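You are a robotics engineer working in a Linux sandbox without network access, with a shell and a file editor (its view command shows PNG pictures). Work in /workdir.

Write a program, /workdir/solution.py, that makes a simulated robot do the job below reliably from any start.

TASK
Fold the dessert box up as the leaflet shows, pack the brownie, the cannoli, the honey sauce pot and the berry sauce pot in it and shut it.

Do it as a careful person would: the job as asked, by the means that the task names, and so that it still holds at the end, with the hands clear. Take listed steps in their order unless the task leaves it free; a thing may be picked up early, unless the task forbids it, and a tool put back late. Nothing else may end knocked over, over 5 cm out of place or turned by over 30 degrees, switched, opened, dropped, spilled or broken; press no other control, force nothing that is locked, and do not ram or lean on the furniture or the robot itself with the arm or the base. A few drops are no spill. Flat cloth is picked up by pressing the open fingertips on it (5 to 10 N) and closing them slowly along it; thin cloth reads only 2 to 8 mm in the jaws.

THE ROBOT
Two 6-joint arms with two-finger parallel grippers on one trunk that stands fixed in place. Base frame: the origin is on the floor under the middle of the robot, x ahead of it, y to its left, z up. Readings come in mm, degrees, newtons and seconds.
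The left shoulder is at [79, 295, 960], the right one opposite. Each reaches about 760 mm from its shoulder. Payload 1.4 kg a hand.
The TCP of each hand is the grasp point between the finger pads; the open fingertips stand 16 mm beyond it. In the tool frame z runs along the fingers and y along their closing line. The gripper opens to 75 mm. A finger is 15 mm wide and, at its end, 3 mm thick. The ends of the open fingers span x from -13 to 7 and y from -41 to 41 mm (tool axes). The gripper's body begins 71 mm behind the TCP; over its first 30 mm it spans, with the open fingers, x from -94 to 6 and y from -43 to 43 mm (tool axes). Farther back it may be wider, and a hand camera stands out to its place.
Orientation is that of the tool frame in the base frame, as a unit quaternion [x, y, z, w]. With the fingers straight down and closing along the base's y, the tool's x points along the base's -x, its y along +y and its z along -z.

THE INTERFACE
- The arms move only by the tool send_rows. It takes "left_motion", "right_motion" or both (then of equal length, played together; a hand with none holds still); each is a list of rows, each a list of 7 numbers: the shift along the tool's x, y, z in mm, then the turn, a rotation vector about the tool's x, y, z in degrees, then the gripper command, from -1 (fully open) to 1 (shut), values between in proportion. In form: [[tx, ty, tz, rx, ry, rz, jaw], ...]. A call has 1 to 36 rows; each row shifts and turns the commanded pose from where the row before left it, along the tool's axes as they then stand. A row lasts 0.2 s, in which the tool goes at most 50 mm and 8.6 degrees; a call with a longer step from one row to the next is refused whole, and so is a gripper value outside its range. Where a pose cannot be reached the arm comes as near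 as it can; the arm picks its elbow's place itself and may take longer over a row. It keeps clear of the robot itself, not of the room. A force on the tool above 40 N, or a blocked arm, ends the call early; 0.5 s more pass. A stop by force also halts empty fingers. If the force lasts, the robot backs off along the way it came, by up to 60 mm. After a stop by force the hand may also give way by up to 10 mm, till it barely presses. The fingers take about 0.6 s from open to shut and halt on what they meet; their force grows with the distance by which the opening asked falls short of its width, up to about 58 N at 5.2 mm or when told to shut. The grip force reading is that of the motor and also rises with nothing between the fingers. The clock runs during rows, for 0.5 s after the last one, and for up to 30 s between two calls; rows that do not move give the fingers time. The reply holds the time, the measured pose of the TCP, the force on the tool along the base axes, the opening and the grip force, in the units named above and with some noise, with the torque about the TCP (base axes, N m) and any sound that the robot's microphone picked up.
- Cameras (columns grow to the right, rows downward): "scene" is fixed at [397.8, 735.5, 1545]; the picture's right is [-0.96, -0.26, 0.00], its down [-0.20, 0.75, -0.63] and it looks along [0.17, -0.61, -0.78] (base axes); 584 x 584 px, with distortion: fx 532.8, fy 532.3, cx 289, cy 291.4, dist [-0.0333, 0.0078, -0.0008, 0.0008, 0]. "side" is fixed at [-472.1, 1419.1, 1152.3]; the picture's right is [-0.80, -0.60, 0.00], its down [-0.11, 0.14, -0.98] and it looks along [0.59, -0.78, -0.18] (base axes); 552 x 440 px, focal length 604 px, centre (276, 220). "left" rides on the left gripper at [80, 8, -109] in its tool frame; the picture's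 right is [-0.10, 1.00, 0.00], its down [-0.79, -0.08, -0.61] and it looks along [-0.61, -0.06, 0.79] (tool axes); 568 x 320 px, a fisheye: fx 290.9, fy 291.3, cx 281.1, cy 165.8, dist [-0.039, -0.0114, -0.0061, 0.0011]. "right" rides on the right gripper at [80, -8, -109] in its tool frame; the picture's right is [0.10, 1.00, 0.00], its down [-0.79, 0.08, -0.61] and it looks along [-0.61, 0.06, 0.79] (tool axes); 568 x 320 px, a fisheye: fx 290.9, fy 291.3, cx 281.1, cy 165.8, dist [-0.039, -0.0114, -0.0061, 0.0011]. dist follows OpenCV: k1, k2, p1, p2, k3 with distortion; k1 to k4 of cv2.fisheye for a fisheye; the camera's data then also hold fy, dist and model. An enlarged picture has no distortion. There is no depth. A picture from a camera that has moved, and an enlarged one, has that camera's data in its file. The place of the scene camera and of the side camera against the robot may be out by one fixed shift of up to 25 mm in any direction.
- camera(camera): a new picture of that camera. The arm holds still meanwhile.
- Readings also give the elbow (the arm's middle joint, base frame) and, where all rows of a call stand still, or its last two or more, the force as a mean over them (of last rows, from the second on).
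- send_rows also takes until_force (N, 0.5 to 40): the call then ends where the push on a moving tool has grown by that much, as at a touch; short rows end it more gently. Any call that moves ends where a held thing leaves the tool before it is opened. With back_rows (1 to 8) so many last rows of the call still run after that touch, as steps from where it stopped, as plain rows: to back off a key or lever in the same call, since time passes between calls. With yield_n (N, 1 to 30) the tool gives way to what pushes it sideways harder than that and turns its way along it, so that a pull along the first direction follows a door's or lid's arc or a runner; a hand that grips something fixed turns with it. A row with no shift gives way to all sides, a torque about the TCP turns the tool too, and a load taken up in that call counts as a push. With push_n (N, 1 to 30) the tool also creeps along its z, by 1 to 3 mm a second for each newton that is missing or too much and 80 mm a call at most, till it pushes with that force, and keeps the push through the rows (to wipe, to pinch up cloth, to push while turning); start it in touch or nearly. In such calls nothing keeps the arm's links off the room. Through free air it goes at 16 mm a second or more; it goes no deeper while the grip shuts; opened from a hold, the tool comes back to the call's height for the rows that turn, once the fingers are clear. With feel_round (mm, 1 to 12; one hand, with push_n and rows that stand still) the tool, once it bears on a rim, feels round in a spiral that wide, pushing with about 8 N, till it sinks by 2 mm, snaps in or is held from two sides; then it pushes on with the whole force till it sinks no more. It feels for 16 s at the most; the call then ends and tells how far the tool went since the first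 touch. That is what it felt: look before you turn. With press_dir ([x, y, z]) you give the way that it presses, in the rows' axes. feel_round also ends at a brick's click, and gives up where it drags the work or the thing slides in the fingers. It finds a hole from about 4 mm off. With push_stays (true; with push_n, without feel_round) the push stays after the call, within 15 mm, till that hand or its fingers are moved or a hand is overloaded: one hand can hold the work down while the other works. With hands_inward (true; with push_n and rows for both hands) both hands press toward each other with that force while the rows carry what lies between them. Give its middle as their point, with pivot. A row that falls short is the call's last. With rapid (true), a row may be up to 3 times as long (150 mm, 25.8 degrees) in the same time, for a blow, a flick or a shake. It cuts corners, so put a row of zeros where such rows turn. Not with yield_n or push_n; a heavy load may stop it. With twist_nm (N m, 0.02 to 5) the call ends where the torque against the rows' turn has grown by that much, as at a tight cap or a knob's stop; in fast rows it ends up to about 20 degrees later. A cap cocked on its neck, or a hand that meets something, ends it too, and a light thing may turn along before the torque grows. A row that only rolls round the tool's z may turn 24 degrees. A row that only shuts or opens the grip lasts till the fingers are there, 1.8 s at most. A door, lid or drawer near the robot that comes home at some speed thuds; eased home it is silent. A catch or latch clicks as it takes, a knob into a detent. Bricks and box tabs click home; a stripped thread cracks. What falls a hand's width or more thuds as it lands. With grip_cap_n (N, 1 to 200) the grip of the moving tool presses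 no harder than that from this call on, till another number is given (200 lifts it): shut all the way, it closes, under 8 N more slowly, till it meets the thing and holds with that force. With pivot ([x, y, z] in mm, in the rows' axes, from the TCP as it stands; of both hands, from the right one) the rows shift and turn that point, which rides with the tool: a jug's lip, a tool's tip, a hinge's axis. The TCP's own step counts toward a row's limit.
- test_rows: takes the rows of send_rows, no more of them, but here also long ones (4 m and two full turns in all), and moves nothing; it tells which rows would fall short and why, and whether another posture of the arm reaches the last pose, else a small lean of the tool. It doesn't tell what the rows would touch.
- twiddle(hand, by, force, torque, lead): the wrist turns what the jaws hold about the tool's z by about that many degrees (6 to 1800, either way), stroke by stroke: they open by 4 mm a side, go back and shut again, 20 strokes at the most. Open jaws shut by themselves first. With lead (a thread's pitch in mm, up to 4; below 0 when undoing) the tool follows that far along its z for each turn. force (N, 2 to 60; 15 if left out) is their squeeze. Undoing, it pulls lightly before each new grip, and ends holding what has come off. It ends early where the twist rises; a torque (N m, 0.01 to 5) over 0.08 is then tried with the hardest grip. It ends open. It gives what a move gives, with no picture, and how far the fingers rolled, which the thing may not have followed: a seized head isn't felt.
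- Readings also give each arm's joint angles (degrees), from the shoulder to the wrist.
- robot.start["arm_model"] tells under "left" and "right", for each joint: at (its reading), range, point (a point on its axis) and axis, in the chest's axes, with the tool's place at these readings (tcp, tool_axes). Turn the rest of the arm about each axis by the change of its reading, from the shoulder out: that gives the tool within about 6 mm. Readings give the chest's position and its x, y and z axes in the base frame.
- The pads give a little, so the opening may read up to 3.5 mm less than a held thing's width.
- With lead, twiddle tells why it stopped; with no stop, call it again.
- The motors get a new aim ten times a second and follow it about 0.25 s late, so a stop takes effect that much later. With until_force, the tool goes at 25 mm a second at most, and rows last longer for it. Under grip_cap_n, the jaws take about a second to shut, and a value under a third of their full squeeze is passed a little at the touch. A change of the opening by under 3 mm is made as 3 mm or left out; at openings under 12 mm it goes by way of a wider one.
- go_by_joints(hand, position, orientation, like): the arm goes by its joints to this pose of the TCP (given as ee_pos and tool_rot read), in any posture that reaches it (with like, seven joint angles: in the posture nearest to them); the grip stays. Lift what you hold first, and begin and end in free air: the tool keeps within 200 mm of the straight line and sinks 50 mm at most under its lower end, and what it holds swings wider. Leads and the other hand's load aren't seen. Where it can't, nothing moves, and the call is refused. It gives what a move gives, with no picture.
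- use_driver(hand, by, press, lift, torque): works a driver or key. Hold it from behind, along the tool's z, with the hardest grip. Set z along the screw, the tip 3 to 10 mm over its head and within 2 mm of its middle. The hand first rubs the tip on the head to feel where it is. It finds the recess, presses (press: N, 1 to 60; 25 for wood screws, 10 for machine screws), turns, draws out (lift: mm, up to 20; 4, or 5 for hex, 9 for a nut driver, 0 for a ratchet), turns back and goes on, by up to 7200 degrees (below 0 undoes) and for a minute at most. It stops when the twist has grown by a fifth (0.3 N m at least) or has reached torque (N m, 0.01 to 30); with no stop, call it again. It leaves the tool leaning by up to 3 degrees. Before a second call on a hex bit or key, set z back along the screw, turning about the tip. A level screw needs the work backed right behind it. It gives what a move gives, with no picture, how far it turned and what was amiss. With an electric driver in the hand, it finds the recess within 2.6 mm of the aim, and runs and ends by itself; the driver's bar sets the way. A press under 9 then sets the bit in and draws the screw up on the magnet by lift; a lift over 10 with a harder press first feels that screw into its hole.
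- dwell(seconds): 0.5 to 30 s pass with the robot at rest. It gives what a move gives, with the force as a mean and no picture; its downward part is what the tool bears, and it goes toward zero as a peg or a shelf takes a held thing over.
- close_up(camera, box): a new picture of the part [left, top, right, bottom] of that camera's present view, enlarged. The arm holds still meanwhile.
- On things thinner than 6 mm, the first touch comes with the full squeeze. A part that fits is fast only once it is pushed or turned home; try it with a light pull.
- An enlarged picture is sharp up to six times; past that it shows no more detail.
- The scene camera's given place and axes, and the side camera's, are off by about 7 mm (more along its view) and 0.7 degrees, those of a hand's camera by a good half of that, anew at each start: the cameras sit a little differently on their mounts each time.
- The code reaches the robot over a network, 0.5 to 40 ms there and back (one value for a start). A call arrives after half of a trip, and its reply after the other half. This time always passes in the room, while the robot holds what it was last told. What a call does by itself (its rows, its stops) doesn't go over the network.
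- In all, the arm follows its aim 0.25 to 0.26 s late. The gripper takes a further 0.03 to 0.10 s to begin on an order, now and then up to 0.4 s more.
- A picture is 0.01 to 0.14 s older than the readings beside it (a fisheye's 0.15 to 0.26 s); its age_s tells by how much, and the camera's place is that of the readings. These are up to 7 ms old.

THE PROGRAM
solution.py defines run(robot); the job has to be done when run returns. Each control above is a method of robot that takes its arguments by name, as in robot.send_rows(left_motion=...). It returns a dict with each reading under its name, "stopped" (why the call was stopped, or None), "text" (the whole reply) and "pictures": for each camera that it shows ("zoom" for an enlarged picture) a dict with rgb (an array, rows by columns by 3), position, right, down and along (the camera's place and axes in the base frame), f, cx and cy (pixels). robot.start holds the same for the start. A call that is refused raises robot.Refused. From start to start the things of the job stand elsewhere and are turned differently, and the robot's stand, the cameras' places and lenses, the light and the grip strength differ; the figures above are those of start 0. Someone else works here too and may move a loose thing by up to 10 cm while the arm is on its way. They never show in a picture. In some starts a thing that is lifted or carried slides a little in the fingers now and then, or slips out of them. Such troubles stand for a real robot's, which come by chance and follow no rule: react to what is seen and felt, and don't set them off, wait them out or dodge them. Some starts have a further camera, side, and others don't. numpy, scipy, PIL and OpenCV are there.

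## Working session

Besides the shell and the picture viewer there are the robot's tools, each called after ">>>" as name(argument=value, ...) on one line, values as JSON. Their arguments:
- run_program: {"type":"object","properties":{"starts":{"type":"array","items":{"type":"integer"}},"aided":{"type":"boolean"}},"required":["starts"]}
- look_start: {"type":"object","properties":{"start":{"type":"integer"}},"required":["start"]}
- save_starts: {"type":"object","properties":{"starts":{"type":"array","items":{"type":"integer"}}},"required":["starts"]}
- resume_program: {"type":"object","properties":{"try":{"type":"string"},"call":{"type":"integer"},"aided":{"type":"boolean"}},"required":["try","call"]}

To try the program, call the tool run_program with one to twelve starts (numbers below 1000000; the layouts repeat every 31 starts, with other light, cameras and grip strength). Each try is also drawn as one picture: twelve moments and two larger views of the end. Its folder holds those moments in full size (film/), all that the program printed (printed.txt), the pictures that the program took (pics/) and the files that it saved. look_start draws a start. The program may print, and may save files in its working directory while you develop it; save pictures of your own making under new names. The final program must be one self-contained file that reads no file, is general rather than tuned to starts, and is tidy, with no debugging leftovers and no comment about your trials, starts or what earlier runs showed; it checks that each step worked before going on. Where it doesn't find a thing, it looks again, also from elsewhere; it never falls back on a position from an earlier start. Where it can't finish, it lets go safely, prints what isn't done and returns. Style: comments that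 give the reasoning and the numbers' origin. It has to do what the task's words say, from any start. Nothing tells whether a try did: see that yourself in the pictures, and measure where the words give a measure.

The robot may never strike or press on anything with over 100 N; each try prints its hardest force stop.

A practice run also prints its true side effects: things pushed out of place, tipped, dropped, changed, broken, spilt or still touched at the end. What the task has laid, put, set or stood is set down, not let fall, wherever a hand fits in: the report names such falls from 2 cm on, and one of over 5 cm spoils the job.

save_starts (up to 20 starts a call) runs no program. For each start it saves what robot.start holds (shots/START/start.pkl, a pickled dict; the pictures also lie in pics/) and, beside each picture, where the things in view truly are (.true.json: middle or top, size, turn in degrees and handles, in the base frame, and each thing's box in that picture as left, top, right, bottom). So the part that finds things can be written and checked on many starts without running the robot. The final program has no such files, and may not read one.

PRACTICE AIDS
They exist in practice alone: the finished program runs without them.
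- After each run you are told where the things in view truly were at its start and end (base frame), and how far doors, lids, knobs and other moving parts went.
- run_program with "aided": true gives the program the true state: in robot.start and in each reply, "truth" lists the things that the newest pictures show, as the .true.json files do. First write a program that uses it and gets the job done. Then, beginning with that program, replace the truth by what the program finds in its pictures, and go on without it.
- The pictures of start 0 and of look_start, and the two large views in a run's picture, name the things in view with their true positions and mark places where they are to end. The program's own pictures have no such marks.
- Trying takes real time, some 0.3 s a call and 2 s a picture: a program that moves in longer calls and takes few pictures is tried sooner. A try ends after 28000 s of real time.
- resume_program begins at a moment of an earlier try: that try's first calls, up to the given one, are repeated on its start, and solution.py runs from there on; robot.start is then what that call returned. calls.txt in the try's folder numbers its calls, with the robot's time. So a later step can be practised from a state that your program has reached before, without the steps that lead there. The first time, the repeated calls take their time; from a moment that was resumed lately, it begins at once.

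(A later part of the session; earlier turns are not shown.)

View /workdir/pics/grid0.png

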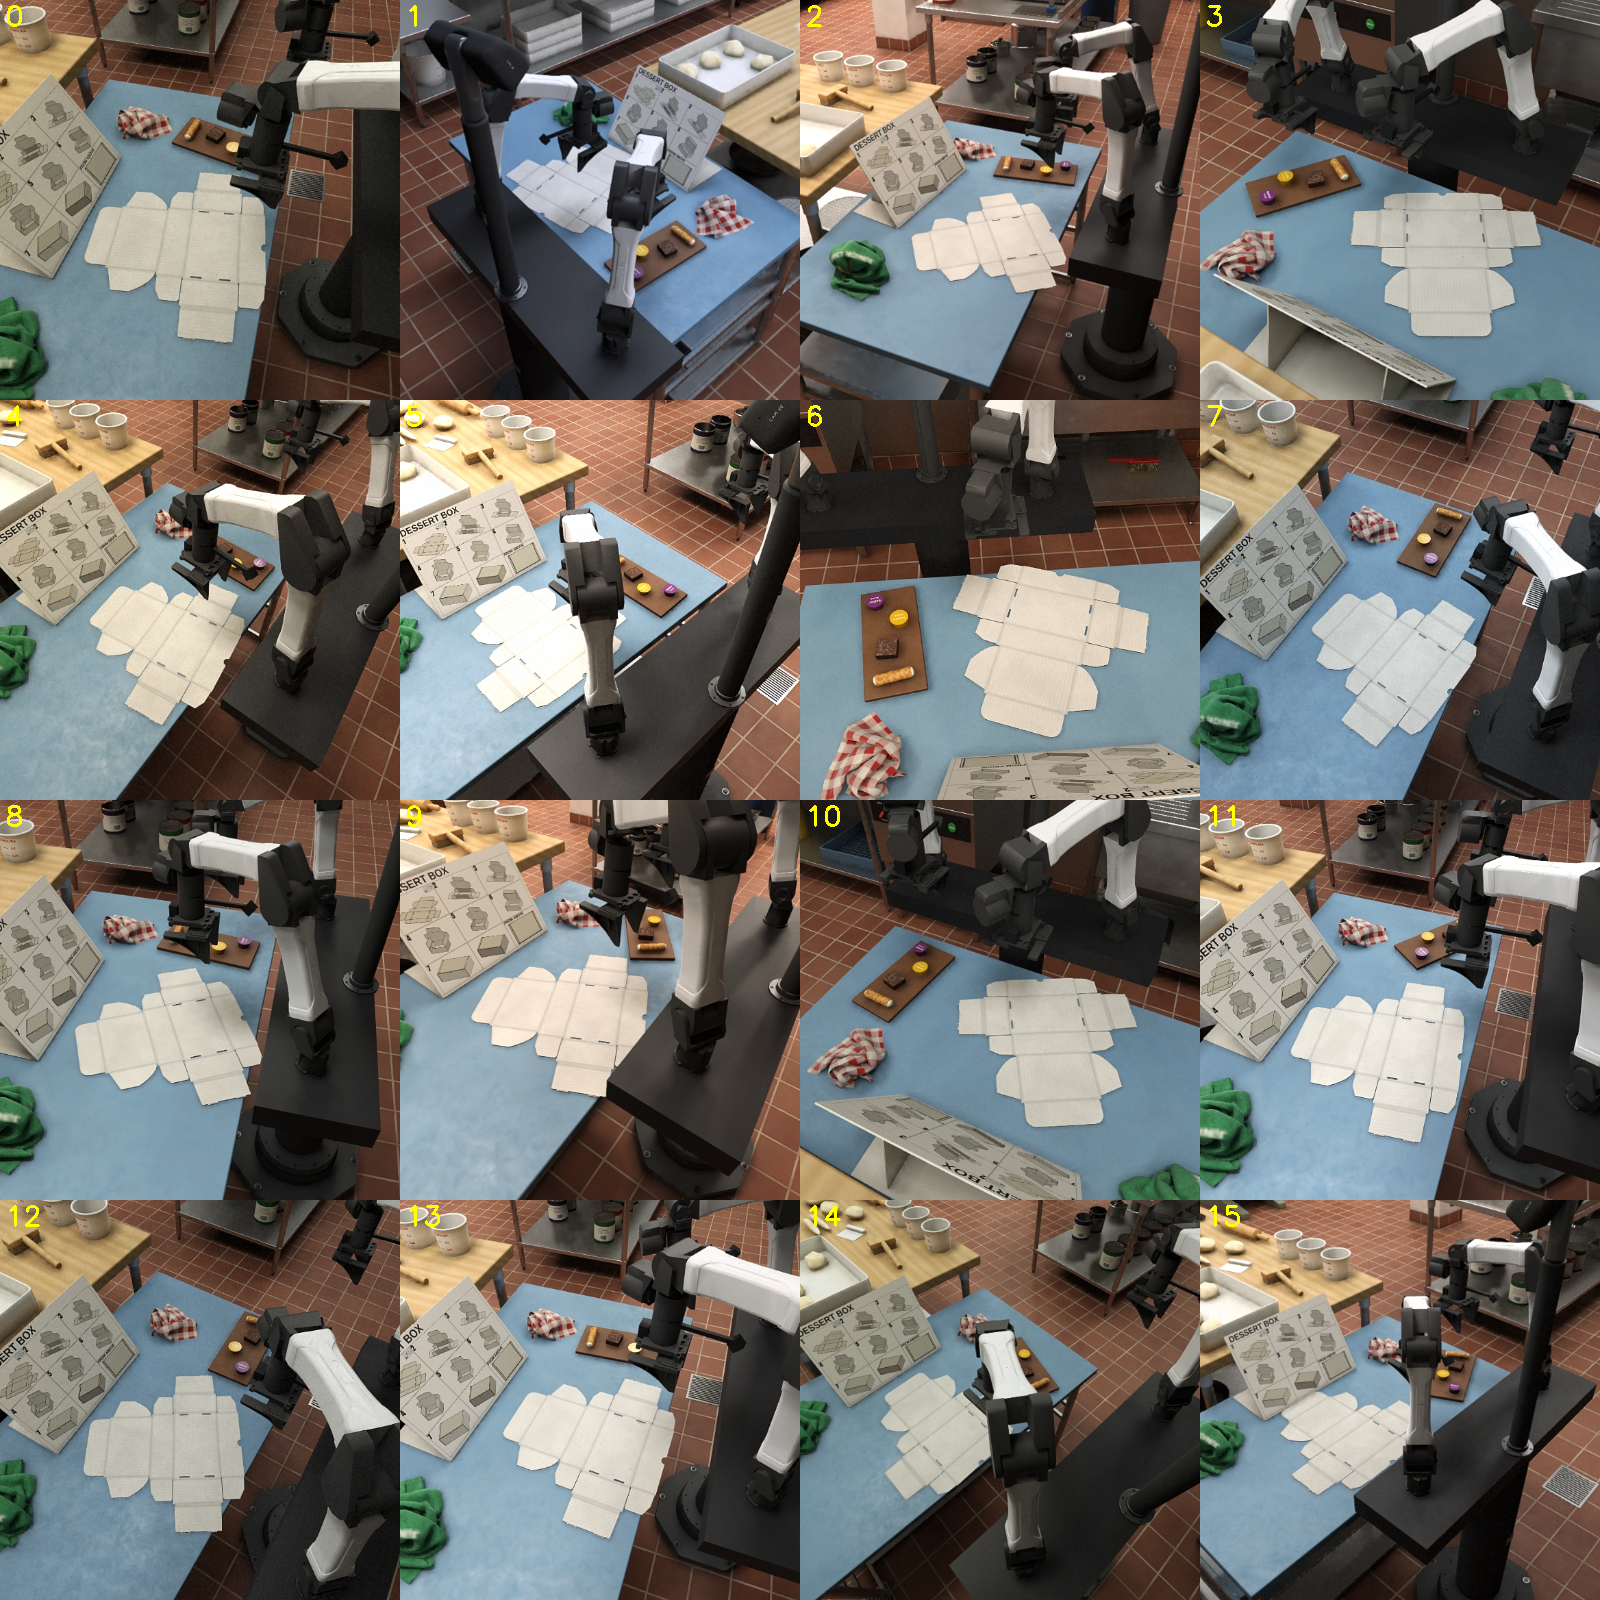

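View /workdir/pics/grid1.png

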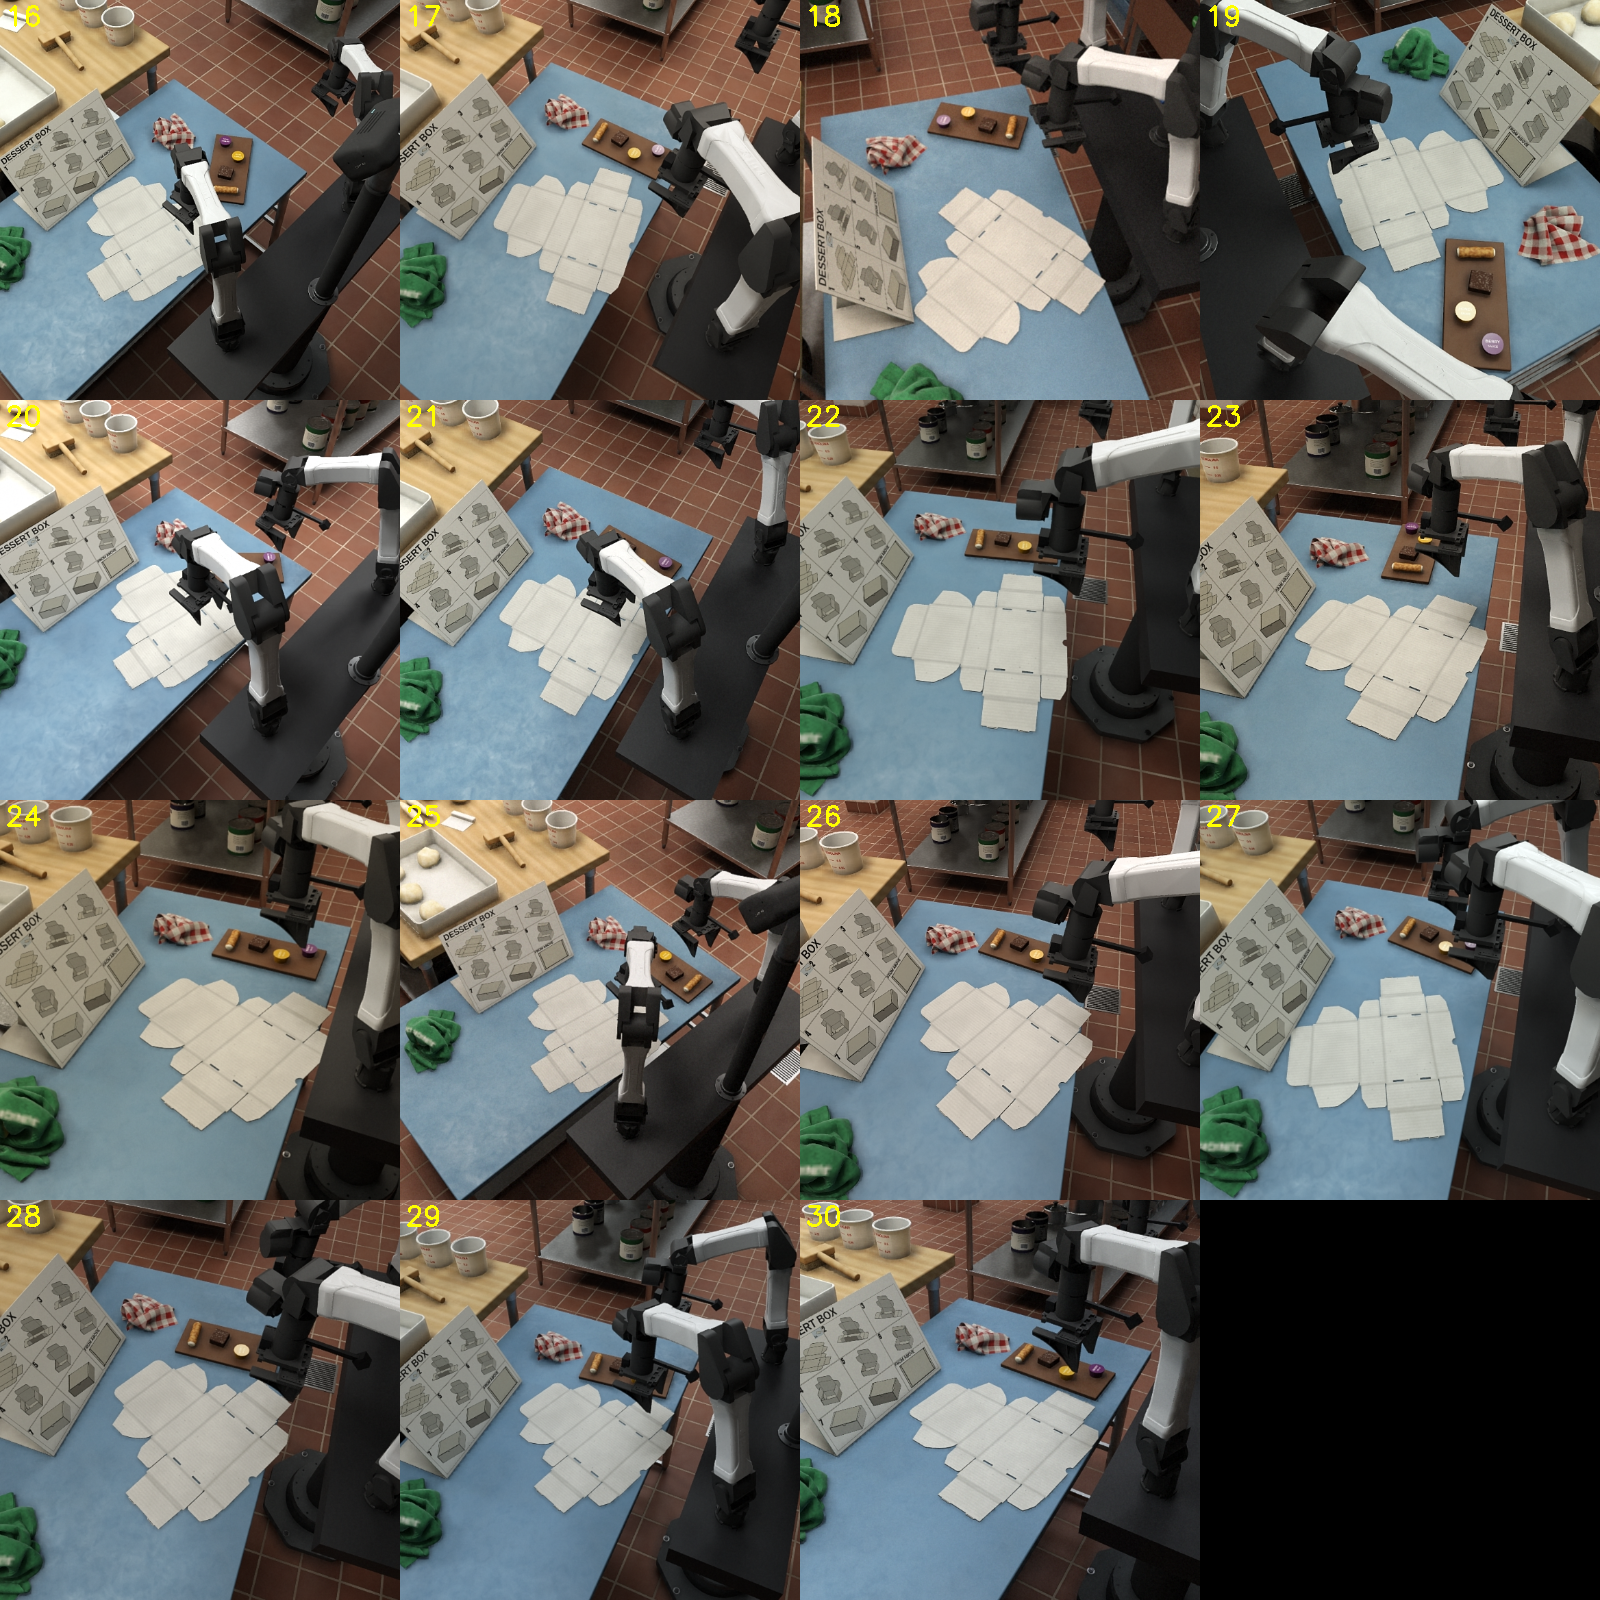

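```bash
cd /workdir; cat > solution.py <<'EOF'
import numpy as np, json, cv2
def run(robot):
    print([m for m in dir(robot) if not m.startswith('_')])
    for t in robot.start.get('truth',[]): print(t)
    r=robot.close_up(camera='scene', box=[20,60,250,290])
    print(r['text'])
    cv2.imwrite('leaf.png', r['pictures']['zoom']['rgb'][:,:,::-1])
    for i,b in enumerate([[20,80,140,200],[120,60,240,180],[40,160,160,280],[130,130,250,250]]):
        r=robot.close_up(camera='scene', box=b)
        cv2.imwrite(f'leaf{i}.png', r['pictures']['zoom']['rgb'][:,:,::-1])
    r=robot.send_rows(left_motion=[[0,0,-10,0,0,0,1]]*4)
    print(r['text'])
    print(r.keys(), r['pictures'].keys())
EOF
python3 -c "
import json,glob
T={}
for s in range(31):
    for f in glob.glob(f'shots/{s}/pics/*.true.json'):
        for t in json.load(open(f))['things']: T.setdefault(t['name'],[]).append(s)
for k,v in T.items(): print(k,len(set(v)))
"
```

```text
dessert box 31
brownie 31
dessert box inside 31
cannoli 31
honey sauce pot 31
berry sauce pot 31
dessert box front wall 31
dessert box right front ear 31
dessert box left front ear 29
dessert box right outer wall 31
dessert box left outer wall 27
dessert box right wall top 31
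dessert box back wall 29
dessert box left wall top 15
dessert box right inner wall 29
dessert box right back ear 27
dessert board 16
dessert box right lid wing 8
dessert box lid 3
dessert box left inner wall 2
dessert box left back ear 1
```

>>> run_program(starts=[15], aided=true)

```text
start 15: the program ran to its end; ended at 1 s after 6 calls; force stops 0; side effects: none; picture: runs/003_start15/film.png
truly, at the start (base frame, mm): dessert box middle [374.0, 199.0, 741.0], turned -89.0 degrees; brownie middle [401.0, -317.0, 762.0], turned -161.0 degrees; dessert box inside top [378.0, 199.0, 743.0], turned -89.0 degrees; cannoli middle [443.0, -379.0, 763.0], turned -149.0 degrees; honey sauce pot middle [398.0, -234.0, 762.0], turned -153.0 degrees; berry sauce pot middle [320.0, -201.0, 762.0], turned -153.0 degrees; dessert box right front ear middle [281.0, 69.0, 741.0], turned to -0.0 degrees (shut 90.0, open 0.0); dessert box right wall top middle [376.0, 27.0, 741.0], turned to 0.0 degrees (shut 90.0, open 0.0); dessert box right outer wall middle [376.0, 63.0, 741.0], turned to 0.0 degrees (shut 90.0, open 0.0); dessert box right inner wall middle [377.0, -8.0, 741.0], turned to 0.0 degrees (shut 90.0, open 0.0); dessert box front wall middle [278.0, 198.0, 741.0], turned to 0.0 degrees (shut 90.0, open 0.0); dessert board middle [394.0, -281.0, 746.0], turned -153.0 degrees; dessert box right back ear middle [471.0, 71.0, 741.0], turned to 0.0 degrees (shut 90.0, open 0.0); dessert box back wall middle [471.0, 200.0, 741.0], turned to -0.0 degrees (shut 90.0, open 0.0); dessert box left front ear middle [278.0, 327.0, 741.0], turned to -0.0 degrees (shut 90.0, open 0.0); dessert box right lid wing middle [568.0, 85.0, 741.0], turned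 to 0.0 degrees (shut 90.0, open 0.0)
truly, at the end (base frame, mm): dessert box middle [374.0, 199.0, 741.0], turned -89.0 degrees; brownie middle [401.0, -317.0, 762.0], turned -161.0 degrees; dessert box inside top [378.0, 199.0, 743.0], turned -89.0 degrees; cannoli middle [443.0, -379.0, 763.0], turned -149.0 degrees; honey sauce pot middle [398.0, -234.0, 762.0], turned -153.0 degrees; berry sauce pot middle [320.0, -201.0, 762.0], turned -153.0 degrees; dessert box right front ear middle [281.0, 69.0, 741.0], turned to -0.0 degrees (shut 90.0, open 0.0); dessert box right wall top middle [376.0, 27.0, 741.0], turned to 0.0 degrees (shut 90.0, open 0.0); dessert box right outer wall middle [376.0, 63.0, 741.0], turned to 0.0 degrees (shut 90.0, open 0.0); dessert box right inner wall middle [377.0, -8.0, 741.0], turned to 0.0 degrees (shut 90.0, open 0.0); dessert board middle [394.0, -281.0, 746.0], turned -153.0 degrees; dessert box front wall middle [278.0, 198.0, 741.0], turned to 0.0 degrees (shut 90.0, open 0.0); dessert box right back ear middle [471.0, 71.0, 741.0], turned to 0.0 degrees (shut 90.0, open 0.0); dessert box back wall middle [471.0, 200.0, 741.0], turned to -0.0 degrees (shut 90.0, open 0.0); dessert box left front ear middle [278.0, 327.0, 741.0], turned to -0.0 degrees (shut 90.0, open 0.0); dessert box right lid wing middle [568.0, 85.0, 741.0], turned to 0.0 degrees (shut 90.0, open 0.0)
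truly, parts that move: dessert box right front ear turns from 90 (shut) to 0 (open) degrees: -0 at the start, -0 to -0 on the way, -0 at the end; dessert box right wall top turns from 90 (shut) to 0 (open) degrees: 0 at the start, 0 to 0 on the way, 0 at the end; dessert box right outer wall turns from 90 (shut) to 0 (open) degrees: 0 at the start, 0 to 0 on the way, 0 at the end; dessert box right inner wall turns from 90 (shut) to 0 (open) degrees: 0 at the start, 0 to 0 on the way, 0 at the end; dessert box front wall turns from 90 (shut) to 0 (open) degrees: 0 at the start, 0 to 0 on the way, 0 at the end; dessert box right back ear turns from 90 (shut) to 0 (open) degrees: 0 at the start, 0 to 0 on the way, 0 at the end; dessert box back wall turns from 90 (shut) to 0 (open) degrees: -0 at the start, -0 to -0 on the way, -0 at the end; dessert box left front ear turns from 90 (shut) to 0 (open) degrees: -0 at the start, -0 to -0 on the way, -0 at the end
'pivot': [376.0, 24.0, 741.0], 'now': 0.0, 'shut_open': [90.0, 0.0]}
{'name': 'dessert box front wall', 'centre': [278.0, 198.0, 741.0], 'moves': 'turns', 'axis': [-0.01, 1.0, 0.0], 'pivot': [311.0, 198.0, 741.0], 'now': 0.0, 'shut_open': [90.0, 0.0]}
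{'name': 'dessert board', 'centre': [394.0, -281.0, 746.0], 'size': [140.0, 300.0, 12.0], 'yaw': -153.0, 'tilt': 0, 'foot_top_z': [740.0, 752.0]}
{'name': 'dessert box right back ear', 'centre': [471.0, 71.0, 741.0], 'handles': [[467.0, 48.0, 741.0]], 'moves': 'turns', 'axis': [-1.0, -0.01, 0.0], 'pivot': [473.0, 100.0, 741.0], 'now': 0.0, 'shut_open': [90.0, 0.0]}
{'name': 'dessert box back wall', 'centre': [471.0, 200.0, 741.0], 'moves': 'turns', 'axis': [0.01, -1.0, 0.0], 'pivot': [438.0, 200.0, 741.0], 'now': -0.0, 'shut_open': [90.0, 0.0]}
{'name': 'dessert box left front ear', 'centre': [278.0, 327.0, 741.0], 'handles': [[282.0, 350.0, 741.0]], 'moves': 'turns', 'axis': [1.0, 0.01, 0.0], 'pivot': [276.0, 298.0, 741.0], 'now': -0.0, 'shut_open': [90.0, 0.0]}
{'name': 'dessert box right lid wing', 'centre': [568.0, 85.0, 741.0], 'handles': [[582.0, 61.0, 741.0]], 'moves': 'turns', 'axis': [-1.0, -0.01, 0.0], 'pivot': [565.0, 109.0, 741.0], 'now': 0.0, 'shut_open': [90.0, 0.0]}
2.52 times; it has an f, cx and cy of its own
time_s: 1.5
left_ee_pos: [269.3, 41.9, 986.1]
left_tool_rot: [0.006, 1.0, -0.016, 0.003]
left_force: [-2.9, 1.9, -3.8]
left_wrist_torque: [-0.08, -0.09, -0.02]
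left_grip_width: 0.0
left_grasp_force: 42.2
left_joint angles: [45.1, 18.6, 0.0, 81.4, 78.5, 89.0, 44.4]
left_elbow: [134.0, 225.9, 1210.2]
right_ee_pos: [321.1, -231.6, 1005.4]
right_tool_rot: [-0.005, 1.0, 0.004, 0.004]
right_force: [1.2, -0.5, -0.5]
right_wrist_torque: [0.0, -0.02, -0.02]
right_grip_width: 75.0
right_grasp_force: 0.0
right_joint angles: [12.6, 8.6, 0.0, 89.5, 81.4, 89.7, 12.0]
right_elbow: [117.8, -287.1, 1221.0]
left joints allow a turn about the tool's z of: [170.0, -70.0]
chest position: [0.1, 0.1, 959.9]
chest axes: [[1.0, 0.0, 0.0], [0.0, 1.0, 0.0], [0.0, 0.0, 1.0]]
dict_keys(['stopped', 'text', 'time_s', 'left_ee_pos', 'left_tool_rot', 'left_force', 'left_wrist_torque', 'left_grip_width', 'left_grasp_force', 'left_joint angles', 'left_elbow', 'right_ee_pos', 'right_tool_rot', 'right_force', 'right_wrist_torque', 'right_grip_width', 'right_grasp_force', 'right_joint angles', 'right_elbow', "left joints allow a turn about the tool's z of", 'chest position', 'chest axes', 'truth', 'pictures']) dict_keys([])
```

```bash
cd /workdir; ls -R runs/003_start15; cat runs/003_start15/calls.txt; head -3 runs/003_start15/printed.txt | cut -c1-600; python3 -c "
import json,glob
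seen=set()
for s in range(31):
    for f in glob.glob(f'shots/{s}/pics/*.true.json'):
        th=json.load(open(f))['things']
        T={t['name']:t for t in th}
        if 'dessert box' not in T: continue
        import numpy as np
        b=T['dessert box']; 
        for t in th:
            if 'pivot' in t and t['name'] not in seen:
                seen.add(t['name'])
                a=np.radians(b['yaw']+90); R=np.array([[np.cos(a),np.sin(a)],[-np.sin(a),np.cos(a)]])
                g=lambda p:(R@(np.array(p[:2])-b['centre'][:2])).round(0)
                print(s,t['name'],g(t['centre']),g(t['pivot']),[g(h) for h in t.get('handles',[])],t['shut_open'])
"
```

```text
runs/003_start15:
calls.txt
film
film.png
leaf.png
leaf0.png
leaf1.png
leaf2.png
leaf3.png
pics
printed.txt
solution.py

runs/003_start15/film:
00_0s.png
01_0s.png
02_0s.png
03_0s.png
04_0s.png
05_0s.png
06_1s.png
07_1s.png
08_1s.png
09_1s.png
10_1s.png
11_1s.png

runs/003_start15/pics:
000_left.json
000_left.png
000_right.json
000_right.png
000_scene.json
000_scene.png
000_side.json
000_side.png
001_zoom.json
001_zoom.png
002_zoom.json
002_zoom.png
003_zoom.json
003_zoom.png
004_zoom.json
004_zoom.png
005_zoom.json
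005_zoom.png
1 0.0 s close_up
2 0.1 s close_up
3 0.1 s close_up
4 0.1 s close_up
5 0.1 s close_up
6 1.5 s send_rows
['Refused', 'start']
{'name': 'dessert box', 'centre': [374.0, 199.0, 741.0], 'size': [206.0, 128.0, 3.0], 'yaw': -89.0, 'tilt': 0, 'foot_top_z': [740.0, 743.0]}
{'name': 'brownie', 'centre': [401.0, -317.0, 762.0], 'size': [50.0, 46.0, 20.0], 'yaw': -161.0, 'tilt': 0, 'foot_top_z': [752.0, 772.0]}
0 dessert box front wall [-96.  -1.] [-64.  -1.] [] [90.0, 0.0]
0 dessert box right front ear [ -94. -130.] [ -96. -101.] [array([ -90., -153.])] [90.0, 0.0]
0 dessert box left front ear [-95. 127.] [-98.  99.] [array([-91., 151.])] [90.0, 0.0]
0 dessert box right outer wall [   1. -136.] [   1. -103.] [] [90.0, 0.0]
0 dessert box left outer wall [ -1. 136.] [  0. 103.] [] [90.0, 0.0]
0 dessert box right wall top [   1. -172.] [   2. -168.] [] [90.0, 0.0]
0 dessert box back wall [97. -0.] [65. -0.] [] [90.0, 0.0]
0 dessert box left wall top [ -0. 171.] [ -1. 168.] [] [90.0, 0.0]
0 dessert box right inner wall [   2. -208.] [   2. -175.] [array([   2., -232.])] [90.0, 0.0]
0 dessert box right back ear [  96. -129.] [  99. -100.] [array([  92., -151.])] [90.0, 0.0]
4 dessert box right lid wing [ 192. -117.] [189. -92.] [array([ 206., -140.])] [90.0, 0.0]
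6 dessert box lid [191.  -2.] [128.  -1.] [] [90.0, 0.0]
12 dessert box left inner wall [ -1. 207.] [ -2. 175.] [array([ -2., 232.])] [90.0, 0.0]
12 dessert box left back ear [ 94. 130.] [ 96. 101.] [array([ 90., 153.])] [90.0, 0.0]
```

View /workdir/runs/003_start15/leaf.png

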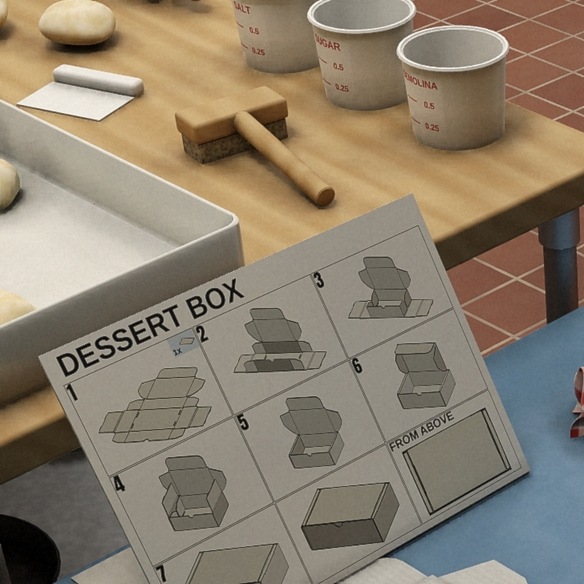

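```bash
cd /workdir; cat > solution.py <<'EOF'
import numpy as np, json, cv2
def run(robot):
    # cell centres in the 2.54x zoom
    cells=[(160,405),(275,340),(390,288),(195,495),(315,432),(428,378),(235,570),(350,515),(455,460)]
    ims=[]
    for c in cells:
        x=20+c[0]*230/584; y=60+c[1]*230/584
        r=robot.close_up(camera='scene', box=[x-30,y-30,x+30,y+30])
        ims.append(cv2.resize(r['pictures']['zoom']['rgb'],(500,500)))
    print(r['text'])
    g=np.vstack([np.hstack(ims[i*3:i*3+3]) for i in range(3)])
    cv2.imwrite('leaf.png', g[:,:,::-1])
EOF
```

```text
(no output)
```

>>> run_program(starts=[15])

```text
start 15: the program ran to its end; ended at 0 s after 9 calls; force stops 0; side effects: none; picture: runs/004_start15/film.png
truly, at the start (base frame, mm): dessert box middle [374.0, 199.0, 741.0], turned -89.0 degrees; brownie middle [401.0, -317.0, 762.0], turned -161.0 degrees; dessert box inside top [378.0, 199.0, 743.0], turned -89.0 degrees; cannoli middle [443.0, -379.0, 763.0], turned -149.0 degrees; honey sauce pot middle [398.0, -234.0, 762.0], turned -153.0 degrees; berry sauce pot middle [320.0, -201.0, 762.0], turned -153.0 degrees; dessert box right front ear middle [281.0, 69.0, 741.0], turned to -0.0 degrees (shut 90.0, open 0.0); dessert box right wall top middle [376.0, 27.0, 741.0], turned to 0.0 degrees (shut 90.0, open 0.0); dessert box right outer wall middle [376.0, 63.0, 741.0], turned to 0.0 degrees (shut 90.0, open 0.0); dessert box right inner wall middle [377.0, -8.0, 741.0], turned to 0.0 degrees (shut 90.0, open 0.0); dessert box front wall middle [278.0, 198.0, 741.0], turned to 0.0 degrees (shut 90.0, open 0.0); dessert board middle [394.0, -281.0, 746.0], turned -153.0 degrees; dessert box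 right back ear middle [471.0, 71.0, 741.0], turned to 0.0 degrees (shut 90.0, open 0.0); dessert box back wall middle [471.0, 200.0, 741.0], turned to -0.0 degrees (shut 90.0, open 0.0); dessert box left front ear middle [278.0, 327.0, 741.0], turned to -0.0 degrees (shut 90.0, open 0.0); dessert box right lid wing middle [568.0, 85.0, 741.0], turned to 0.0 degrees (shut 90.0, open 0.0)
truly, at the end (base frame, mm): dessert box middle [374.0, 199.0, 741.0], turned -89.0 degrees; brownie middle [401.0, -317.0, 762.0], turned -161.0 degrees; dessert box inside top [378.0, 199.0, 743.0], turned -89.0 degrees; cannoli middle [443.0, -379.0, 763.0], turned -149.0 degrees; honey sauce pot middle [398.0, -234.0, 762.0], turned -153.0 degrees; berry sauce pot middle [320.0, -201.0, 762.0], turned -153.0 degrees; dessert box right front ear middle [281.0, 69.0, 741.0], turned to -0.0 degrees (shut 90.0, open 0.0); dessert box right wall top middle [376.0, 27.0, 741.0], turned to 0.0 degrees (shut 90.0, open 0.0); dessert box right outer wall middle [376.0, 63.0, 741.0], turned to 0.0 degrees (shut 90.0, open 0.0); dessert box right inner wall middle [377.0, -8.0, 741.0], turned to 0.0 degrees (shut 90.0, open 0.0); dessert box front wall middle [278.0, 198.0, 741.0], turned to 0.0 degrees (shut 90.0, open 0.0); dessert board middle [394.0, -281.0, 746.0], turned -153.0 degrees; dessert box right back ear middle [471.0, 71.0, 741.0], turned to 0.0 degrees (shut 90.0, open 0.0); dessert box back wall middle [471.0, 200.0, 741.0], turned to -0.0 degrees (shut 90.0, open 0.0); dessert box left front ear middle [278.0, 327.0, 741.0], turned to -0.0 degrees (shut 90.0, open 0.0); dessert box right lid wing middle [568.0, 85.0, 741.0], turned to 0.0 degrees (shut 90.0, open 0.0)
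truly, parts that move: dessert box right front ear turns from 90 (shut) to 0 (open) degrees: -0 at the start, -0 to -0 on the way, -0 at the end; dessert box right wall top turns from 90 (shut) to 0 (open) degrees: 0 at the start, 0 to 0 on the way, 0 at the end; dessert box right outer wall turns from 90 (shut) to 0 (open) degrees: 0 at the start, 0 to 0 on the way, 0 at the end; dessert box right inner wall turns from 90 (shut) to 0 (open) degrees: 0 at the start, 0 to 0 on the way, 0 at the end; dessert box front wall turns from 90 (shut) to 0 (open) degrees: 0 at the start, 0 to 0 on the way, 0 at the end; dessert box right back ear turns from 90 (shut) to 0 (open) degrees: 0 at the start, 0 to 0 on the way, 0 at the end; dessert box back wall turns from 90 (shut) to 0 (open) degrees: -0 at the start, -0 to -0 on the way, -0 at the end; dessert box left front ear turns from 90 (shut) to 0 (open) degrees: -0 at the start, -0 to -0 on the way, -0 at the end
9.71 times; it has an f, cx and cy of its own
```

View /workdir/runs/004_start15/leaf.png

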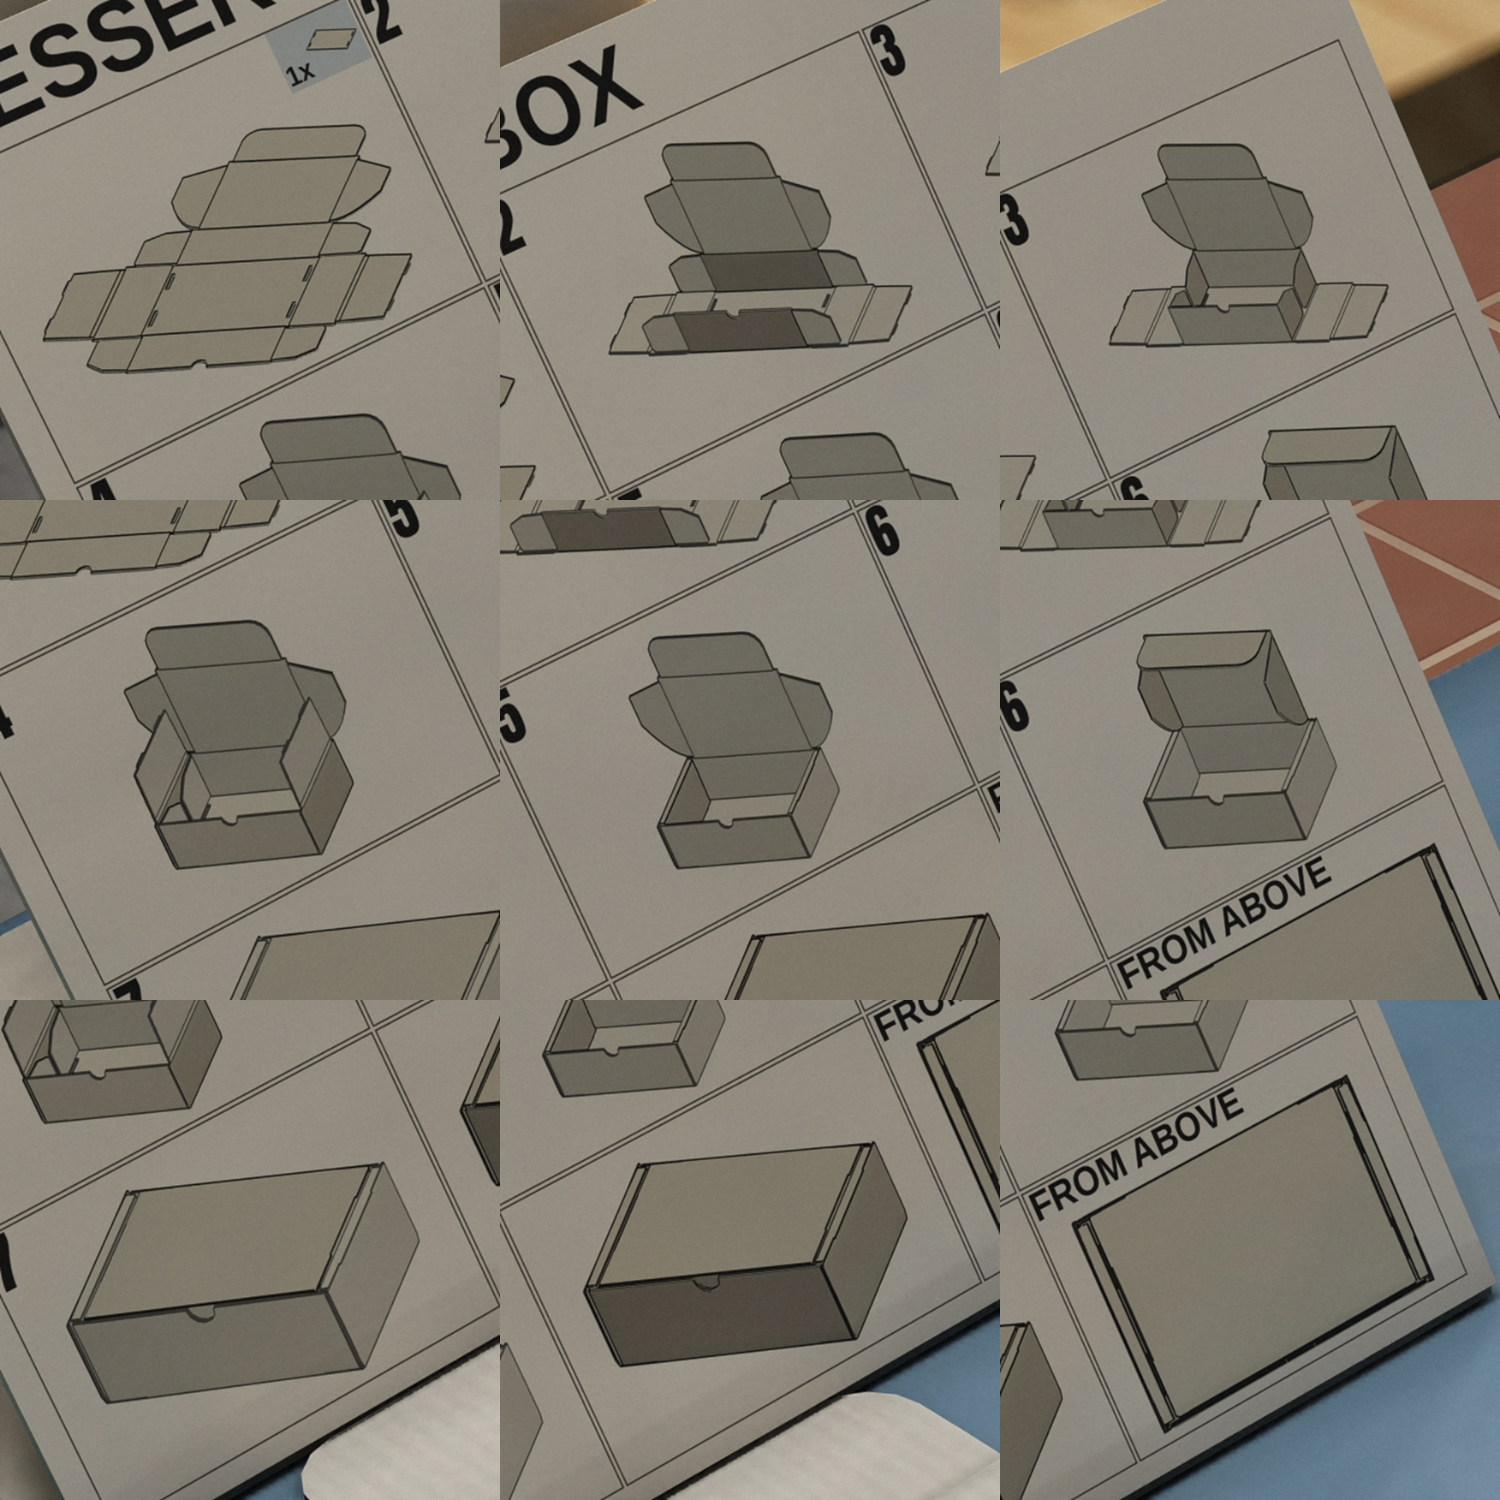

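View /workdir/runs/004_start15/film.png

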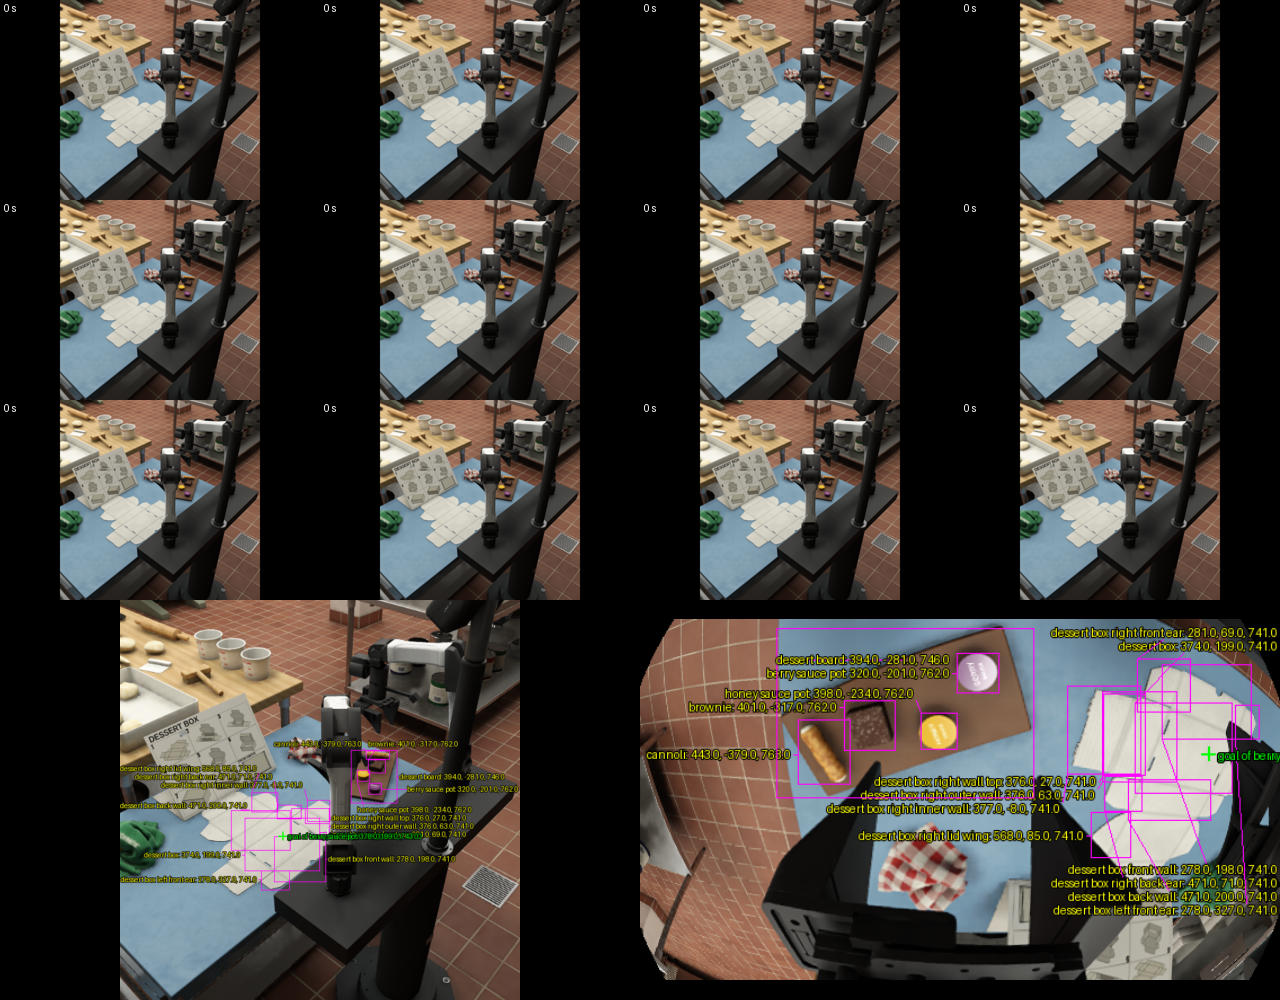

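```bash
mkdir -p /workdir/dev; cd /workdir
cat > dev/base.py <<'EOF'
import numpy as np, cv2, pickle
from scipy.spatial.transform import Rotation as Rot
np.set_printoptions(precision=1, suppress=True, linewidth=200)
def unit(v):
    v=np.asarray(v,float); return v/np.linalg.norm(v)
def rot(axis,deg): return Rot.from_rotvec(unit(axis)*np.radians(deg)).as_matrix()
def rv(R): return np.degrees(Rot.from_matrix(R).as_rotvec())
def frame(z,x):
    z=unit(z); x=np.asarray(x,float); x=unit(x-z*(x@z)); return np.column_stack([x,np.cross(z,x),z])
DOWN=frame([0,0,-1],[-1,0,0])
class Rig:
    def __init__(s,robot):
        s.r=robot; s.last=robot.start; s.cmd={}; s.jaw={}
        for h in ('left','right'):
            s.cmd[h]=s.pose(h); s.jaw[h]=1-2*min(75,s.last[h+'_grip_width'])/75
    def pose(s,h):
        return np.array(s.last[h+'_ee_pos'],float), Rot.from_quat(s.last[h+'_tool_rot']).as_matrix()
    def rows(s,h,path,step=40,turn=8):
        p,R=s.cmd[h]; out=[]
        for w in path:
            q,Q=np.asarray(w[0],float),w[1]; j=w[2] if len(w)>2 else (out[-1][6] if out else s.jaw[h])
            r=rv(R.T@Q); n=max(1,int(np.ceil(max(np.linalg.norm(q-p)/step,np.linalg.norm(r)/turn))))
            d=(q-p)/n; dR=Rot.from_rotvec(np.radians(r/n)).as_matrix()
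            for i in range(n):
                out.append([*map(float,R.T@d),*map(float,r/n),float(j)]); R=R@dR
            p=q
        return out
    def send(s,rows,**kw):
        n=max(len(v) for v in rows.values())
        for h in rows: rows[h]=rows[h]+[[0,0,0,0,0,0,rows[h][-1][6]]]*(n-len(rows[h]))
        for i in range(0,n,36):
            s.last=s.r.send_rows(**{h+'_motion':v[i:i+36] for h,v in rows.items()},**kw)
            for h,v in rows.items():
                p,R=s.cmd[h]
                for w in v[i:i+36]:
                    p=p+R@np.array(w[:3]); R=R@Rot.from_rotvec(np.radians(w[3:6])).as_matrix(); s.jaw[h]=w[6]
                s.cmd[h]=(p,R)
            if s.last['stopped']:
                print('STOP',s.last['stopped'])
                for h in rows: s.cmd[h]=s.pose(h)
                break
        return s.last
    def go(s,h,p,R=None,jaw=None,step=40,turn=8,**kw):
        return s.send({h:s.rows(h,[(p,s.cmd[h][1] if R is None else R,s.jaw[h] if jaw is None else jaw)],step,turn)},**kw)
    def rep(s,h,tag=''):
        p,R=s.pose(h); c,C=s.cmd[h]
        print(tag,h,'p',p,'err',p-c,'rot',rv(R@C.T),'F',s.last[h+'_force'],'w',s.last[h+'_grip_width'],'q',s.last[h+'_joint angles'])
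    def pic(s,cam):
        r=s.r.camera(camera=cam); s.seen=r; return r['pictures'][cam]
    def zoom(s,cam,pt,half,name=None):
        c=s.r.start['pictures'].get(cam) if cam in s.r.start['pictures'] else None
        if c is None: c=s.__dict__.setdefault('cams',{}).get(cam) or s.cams.setdefault(cam,s.pic(cam))
        u=project(c,np.array([pt],float))[0]; h=half*c['f']/np.linalg.norm(np.array(pt)-c['position'])
        H,W=c['rgb'].shape[:2]
        r=s.r.close_up(camera=cam,box=[float(max(0,u[0]-h)),float(max(0,u[1]-h)),float(min(W,u[0]+h)),float(min(H,u[1]+h))]); s.seen=r
        z=r['pictures']['zoom']
        if name: cv2.imwrite(name+'.png',z['rgb'][:,:,::-1])
        return z
def project(c,P):
    d=P-np.asarray(c['position']); x,y,z=d@np.asarray(c['right']),d@np.asarray(c['down']),d@np.asarray(c['along'])
    k=c.get('dist')
    if c.get('model')=='fisheye':
        r=np.hypot(x,y)+1e-9; t=np.arctan2(r,z); t2=t*t
        s=t*(1+t2*(k[0]+t2*(k[1]+t2*(k[2]+t2*k[3]))))/r; a,b=x*s,y*s
    else:
        a,b=x/z,y/z
        if k is not None:
            r2=a*a+b*b; g=1+r2*(k[0]+r2*(k[1]+r2*k[4]))
            a,b=a*g+2*k[2]*a*b+k[3]*(r2+2*a*a),b*g+k[2]*(r2+2*b*b)+2*k[3]*a*b
    return np.stack([c['f']*a+c['cx'],c.get('fy',c['f'])*b+c['cy']],-1)
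EOF
cat > mk.sh <<'EOF'
#!/bin/bash
cd /workdir/dev; cat "$@" > ../solution.py; python3 -m py_compile ../solution.py
EOF
chmod +x mk.sh
cat > dev/e1.py <<'EOF'
def run(robot):
    g=Rig(robot); log=[]
    b=[t for t in robot.start['truth'] if t['name']=='dessert box'][0]
    c=np.array(b['centre']); B=rot([0,0,1],b['yaw']+90)
    g.go('left',[250,450,1000],DOWN); g.rep('left')
    print(g.last['text'][:200])
    for i,(x,y) in enumerate([(0,0),(0,140),(0,-140),(200,0)]):
        z=g.zoom('scene',c+B@[x,y,0],150); log.append(z)
        print([t['name'] for t in g.seen['truth']])
    for d in ([0,0,-40],[0,0,-40],[0,0,40],[0,0,40],[40,0,0],[-40,0,0],[0,-40,0],[0,40,0],[0,0,5],[0,0,5],[0,0,5],[0,0,-5],[0,0,-5],[0,0,-5],[0,0,-5],[0,0,-5]):
        g.go('left',g.cmd['left'][0]+d); g.rep('left',str(d))
    # show the gripper to the scene camera
    g.go('left',[400,200,900],DOWN); g.rep('left')
    ims=[]
    for a,j in ((0,-1),(-90,-1),(-90,1),(0,1)):
        g.go('left',[450,200,1000],rot([0,1,0],-45)@rot([0,0,1],a)@DOWN,j); g.go('left',g.cmd['left'][0]);g.rep('left')
        p,R=g.pose('left')
        z=g.zoom('scene',p+R@[-20,0,-60],120); log.append(z); ims.append(z['rgb'])
    cv2.imwrite('grip.png',np.vstack([np.hstack(ims[:2]),np.hstack(ims[2:])])[:,:,::-1])
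    pickle.dump(log,open('log.pkl','wb'))
EOF
./mk.sh base.py e1.py
```

```text
(no output)
```

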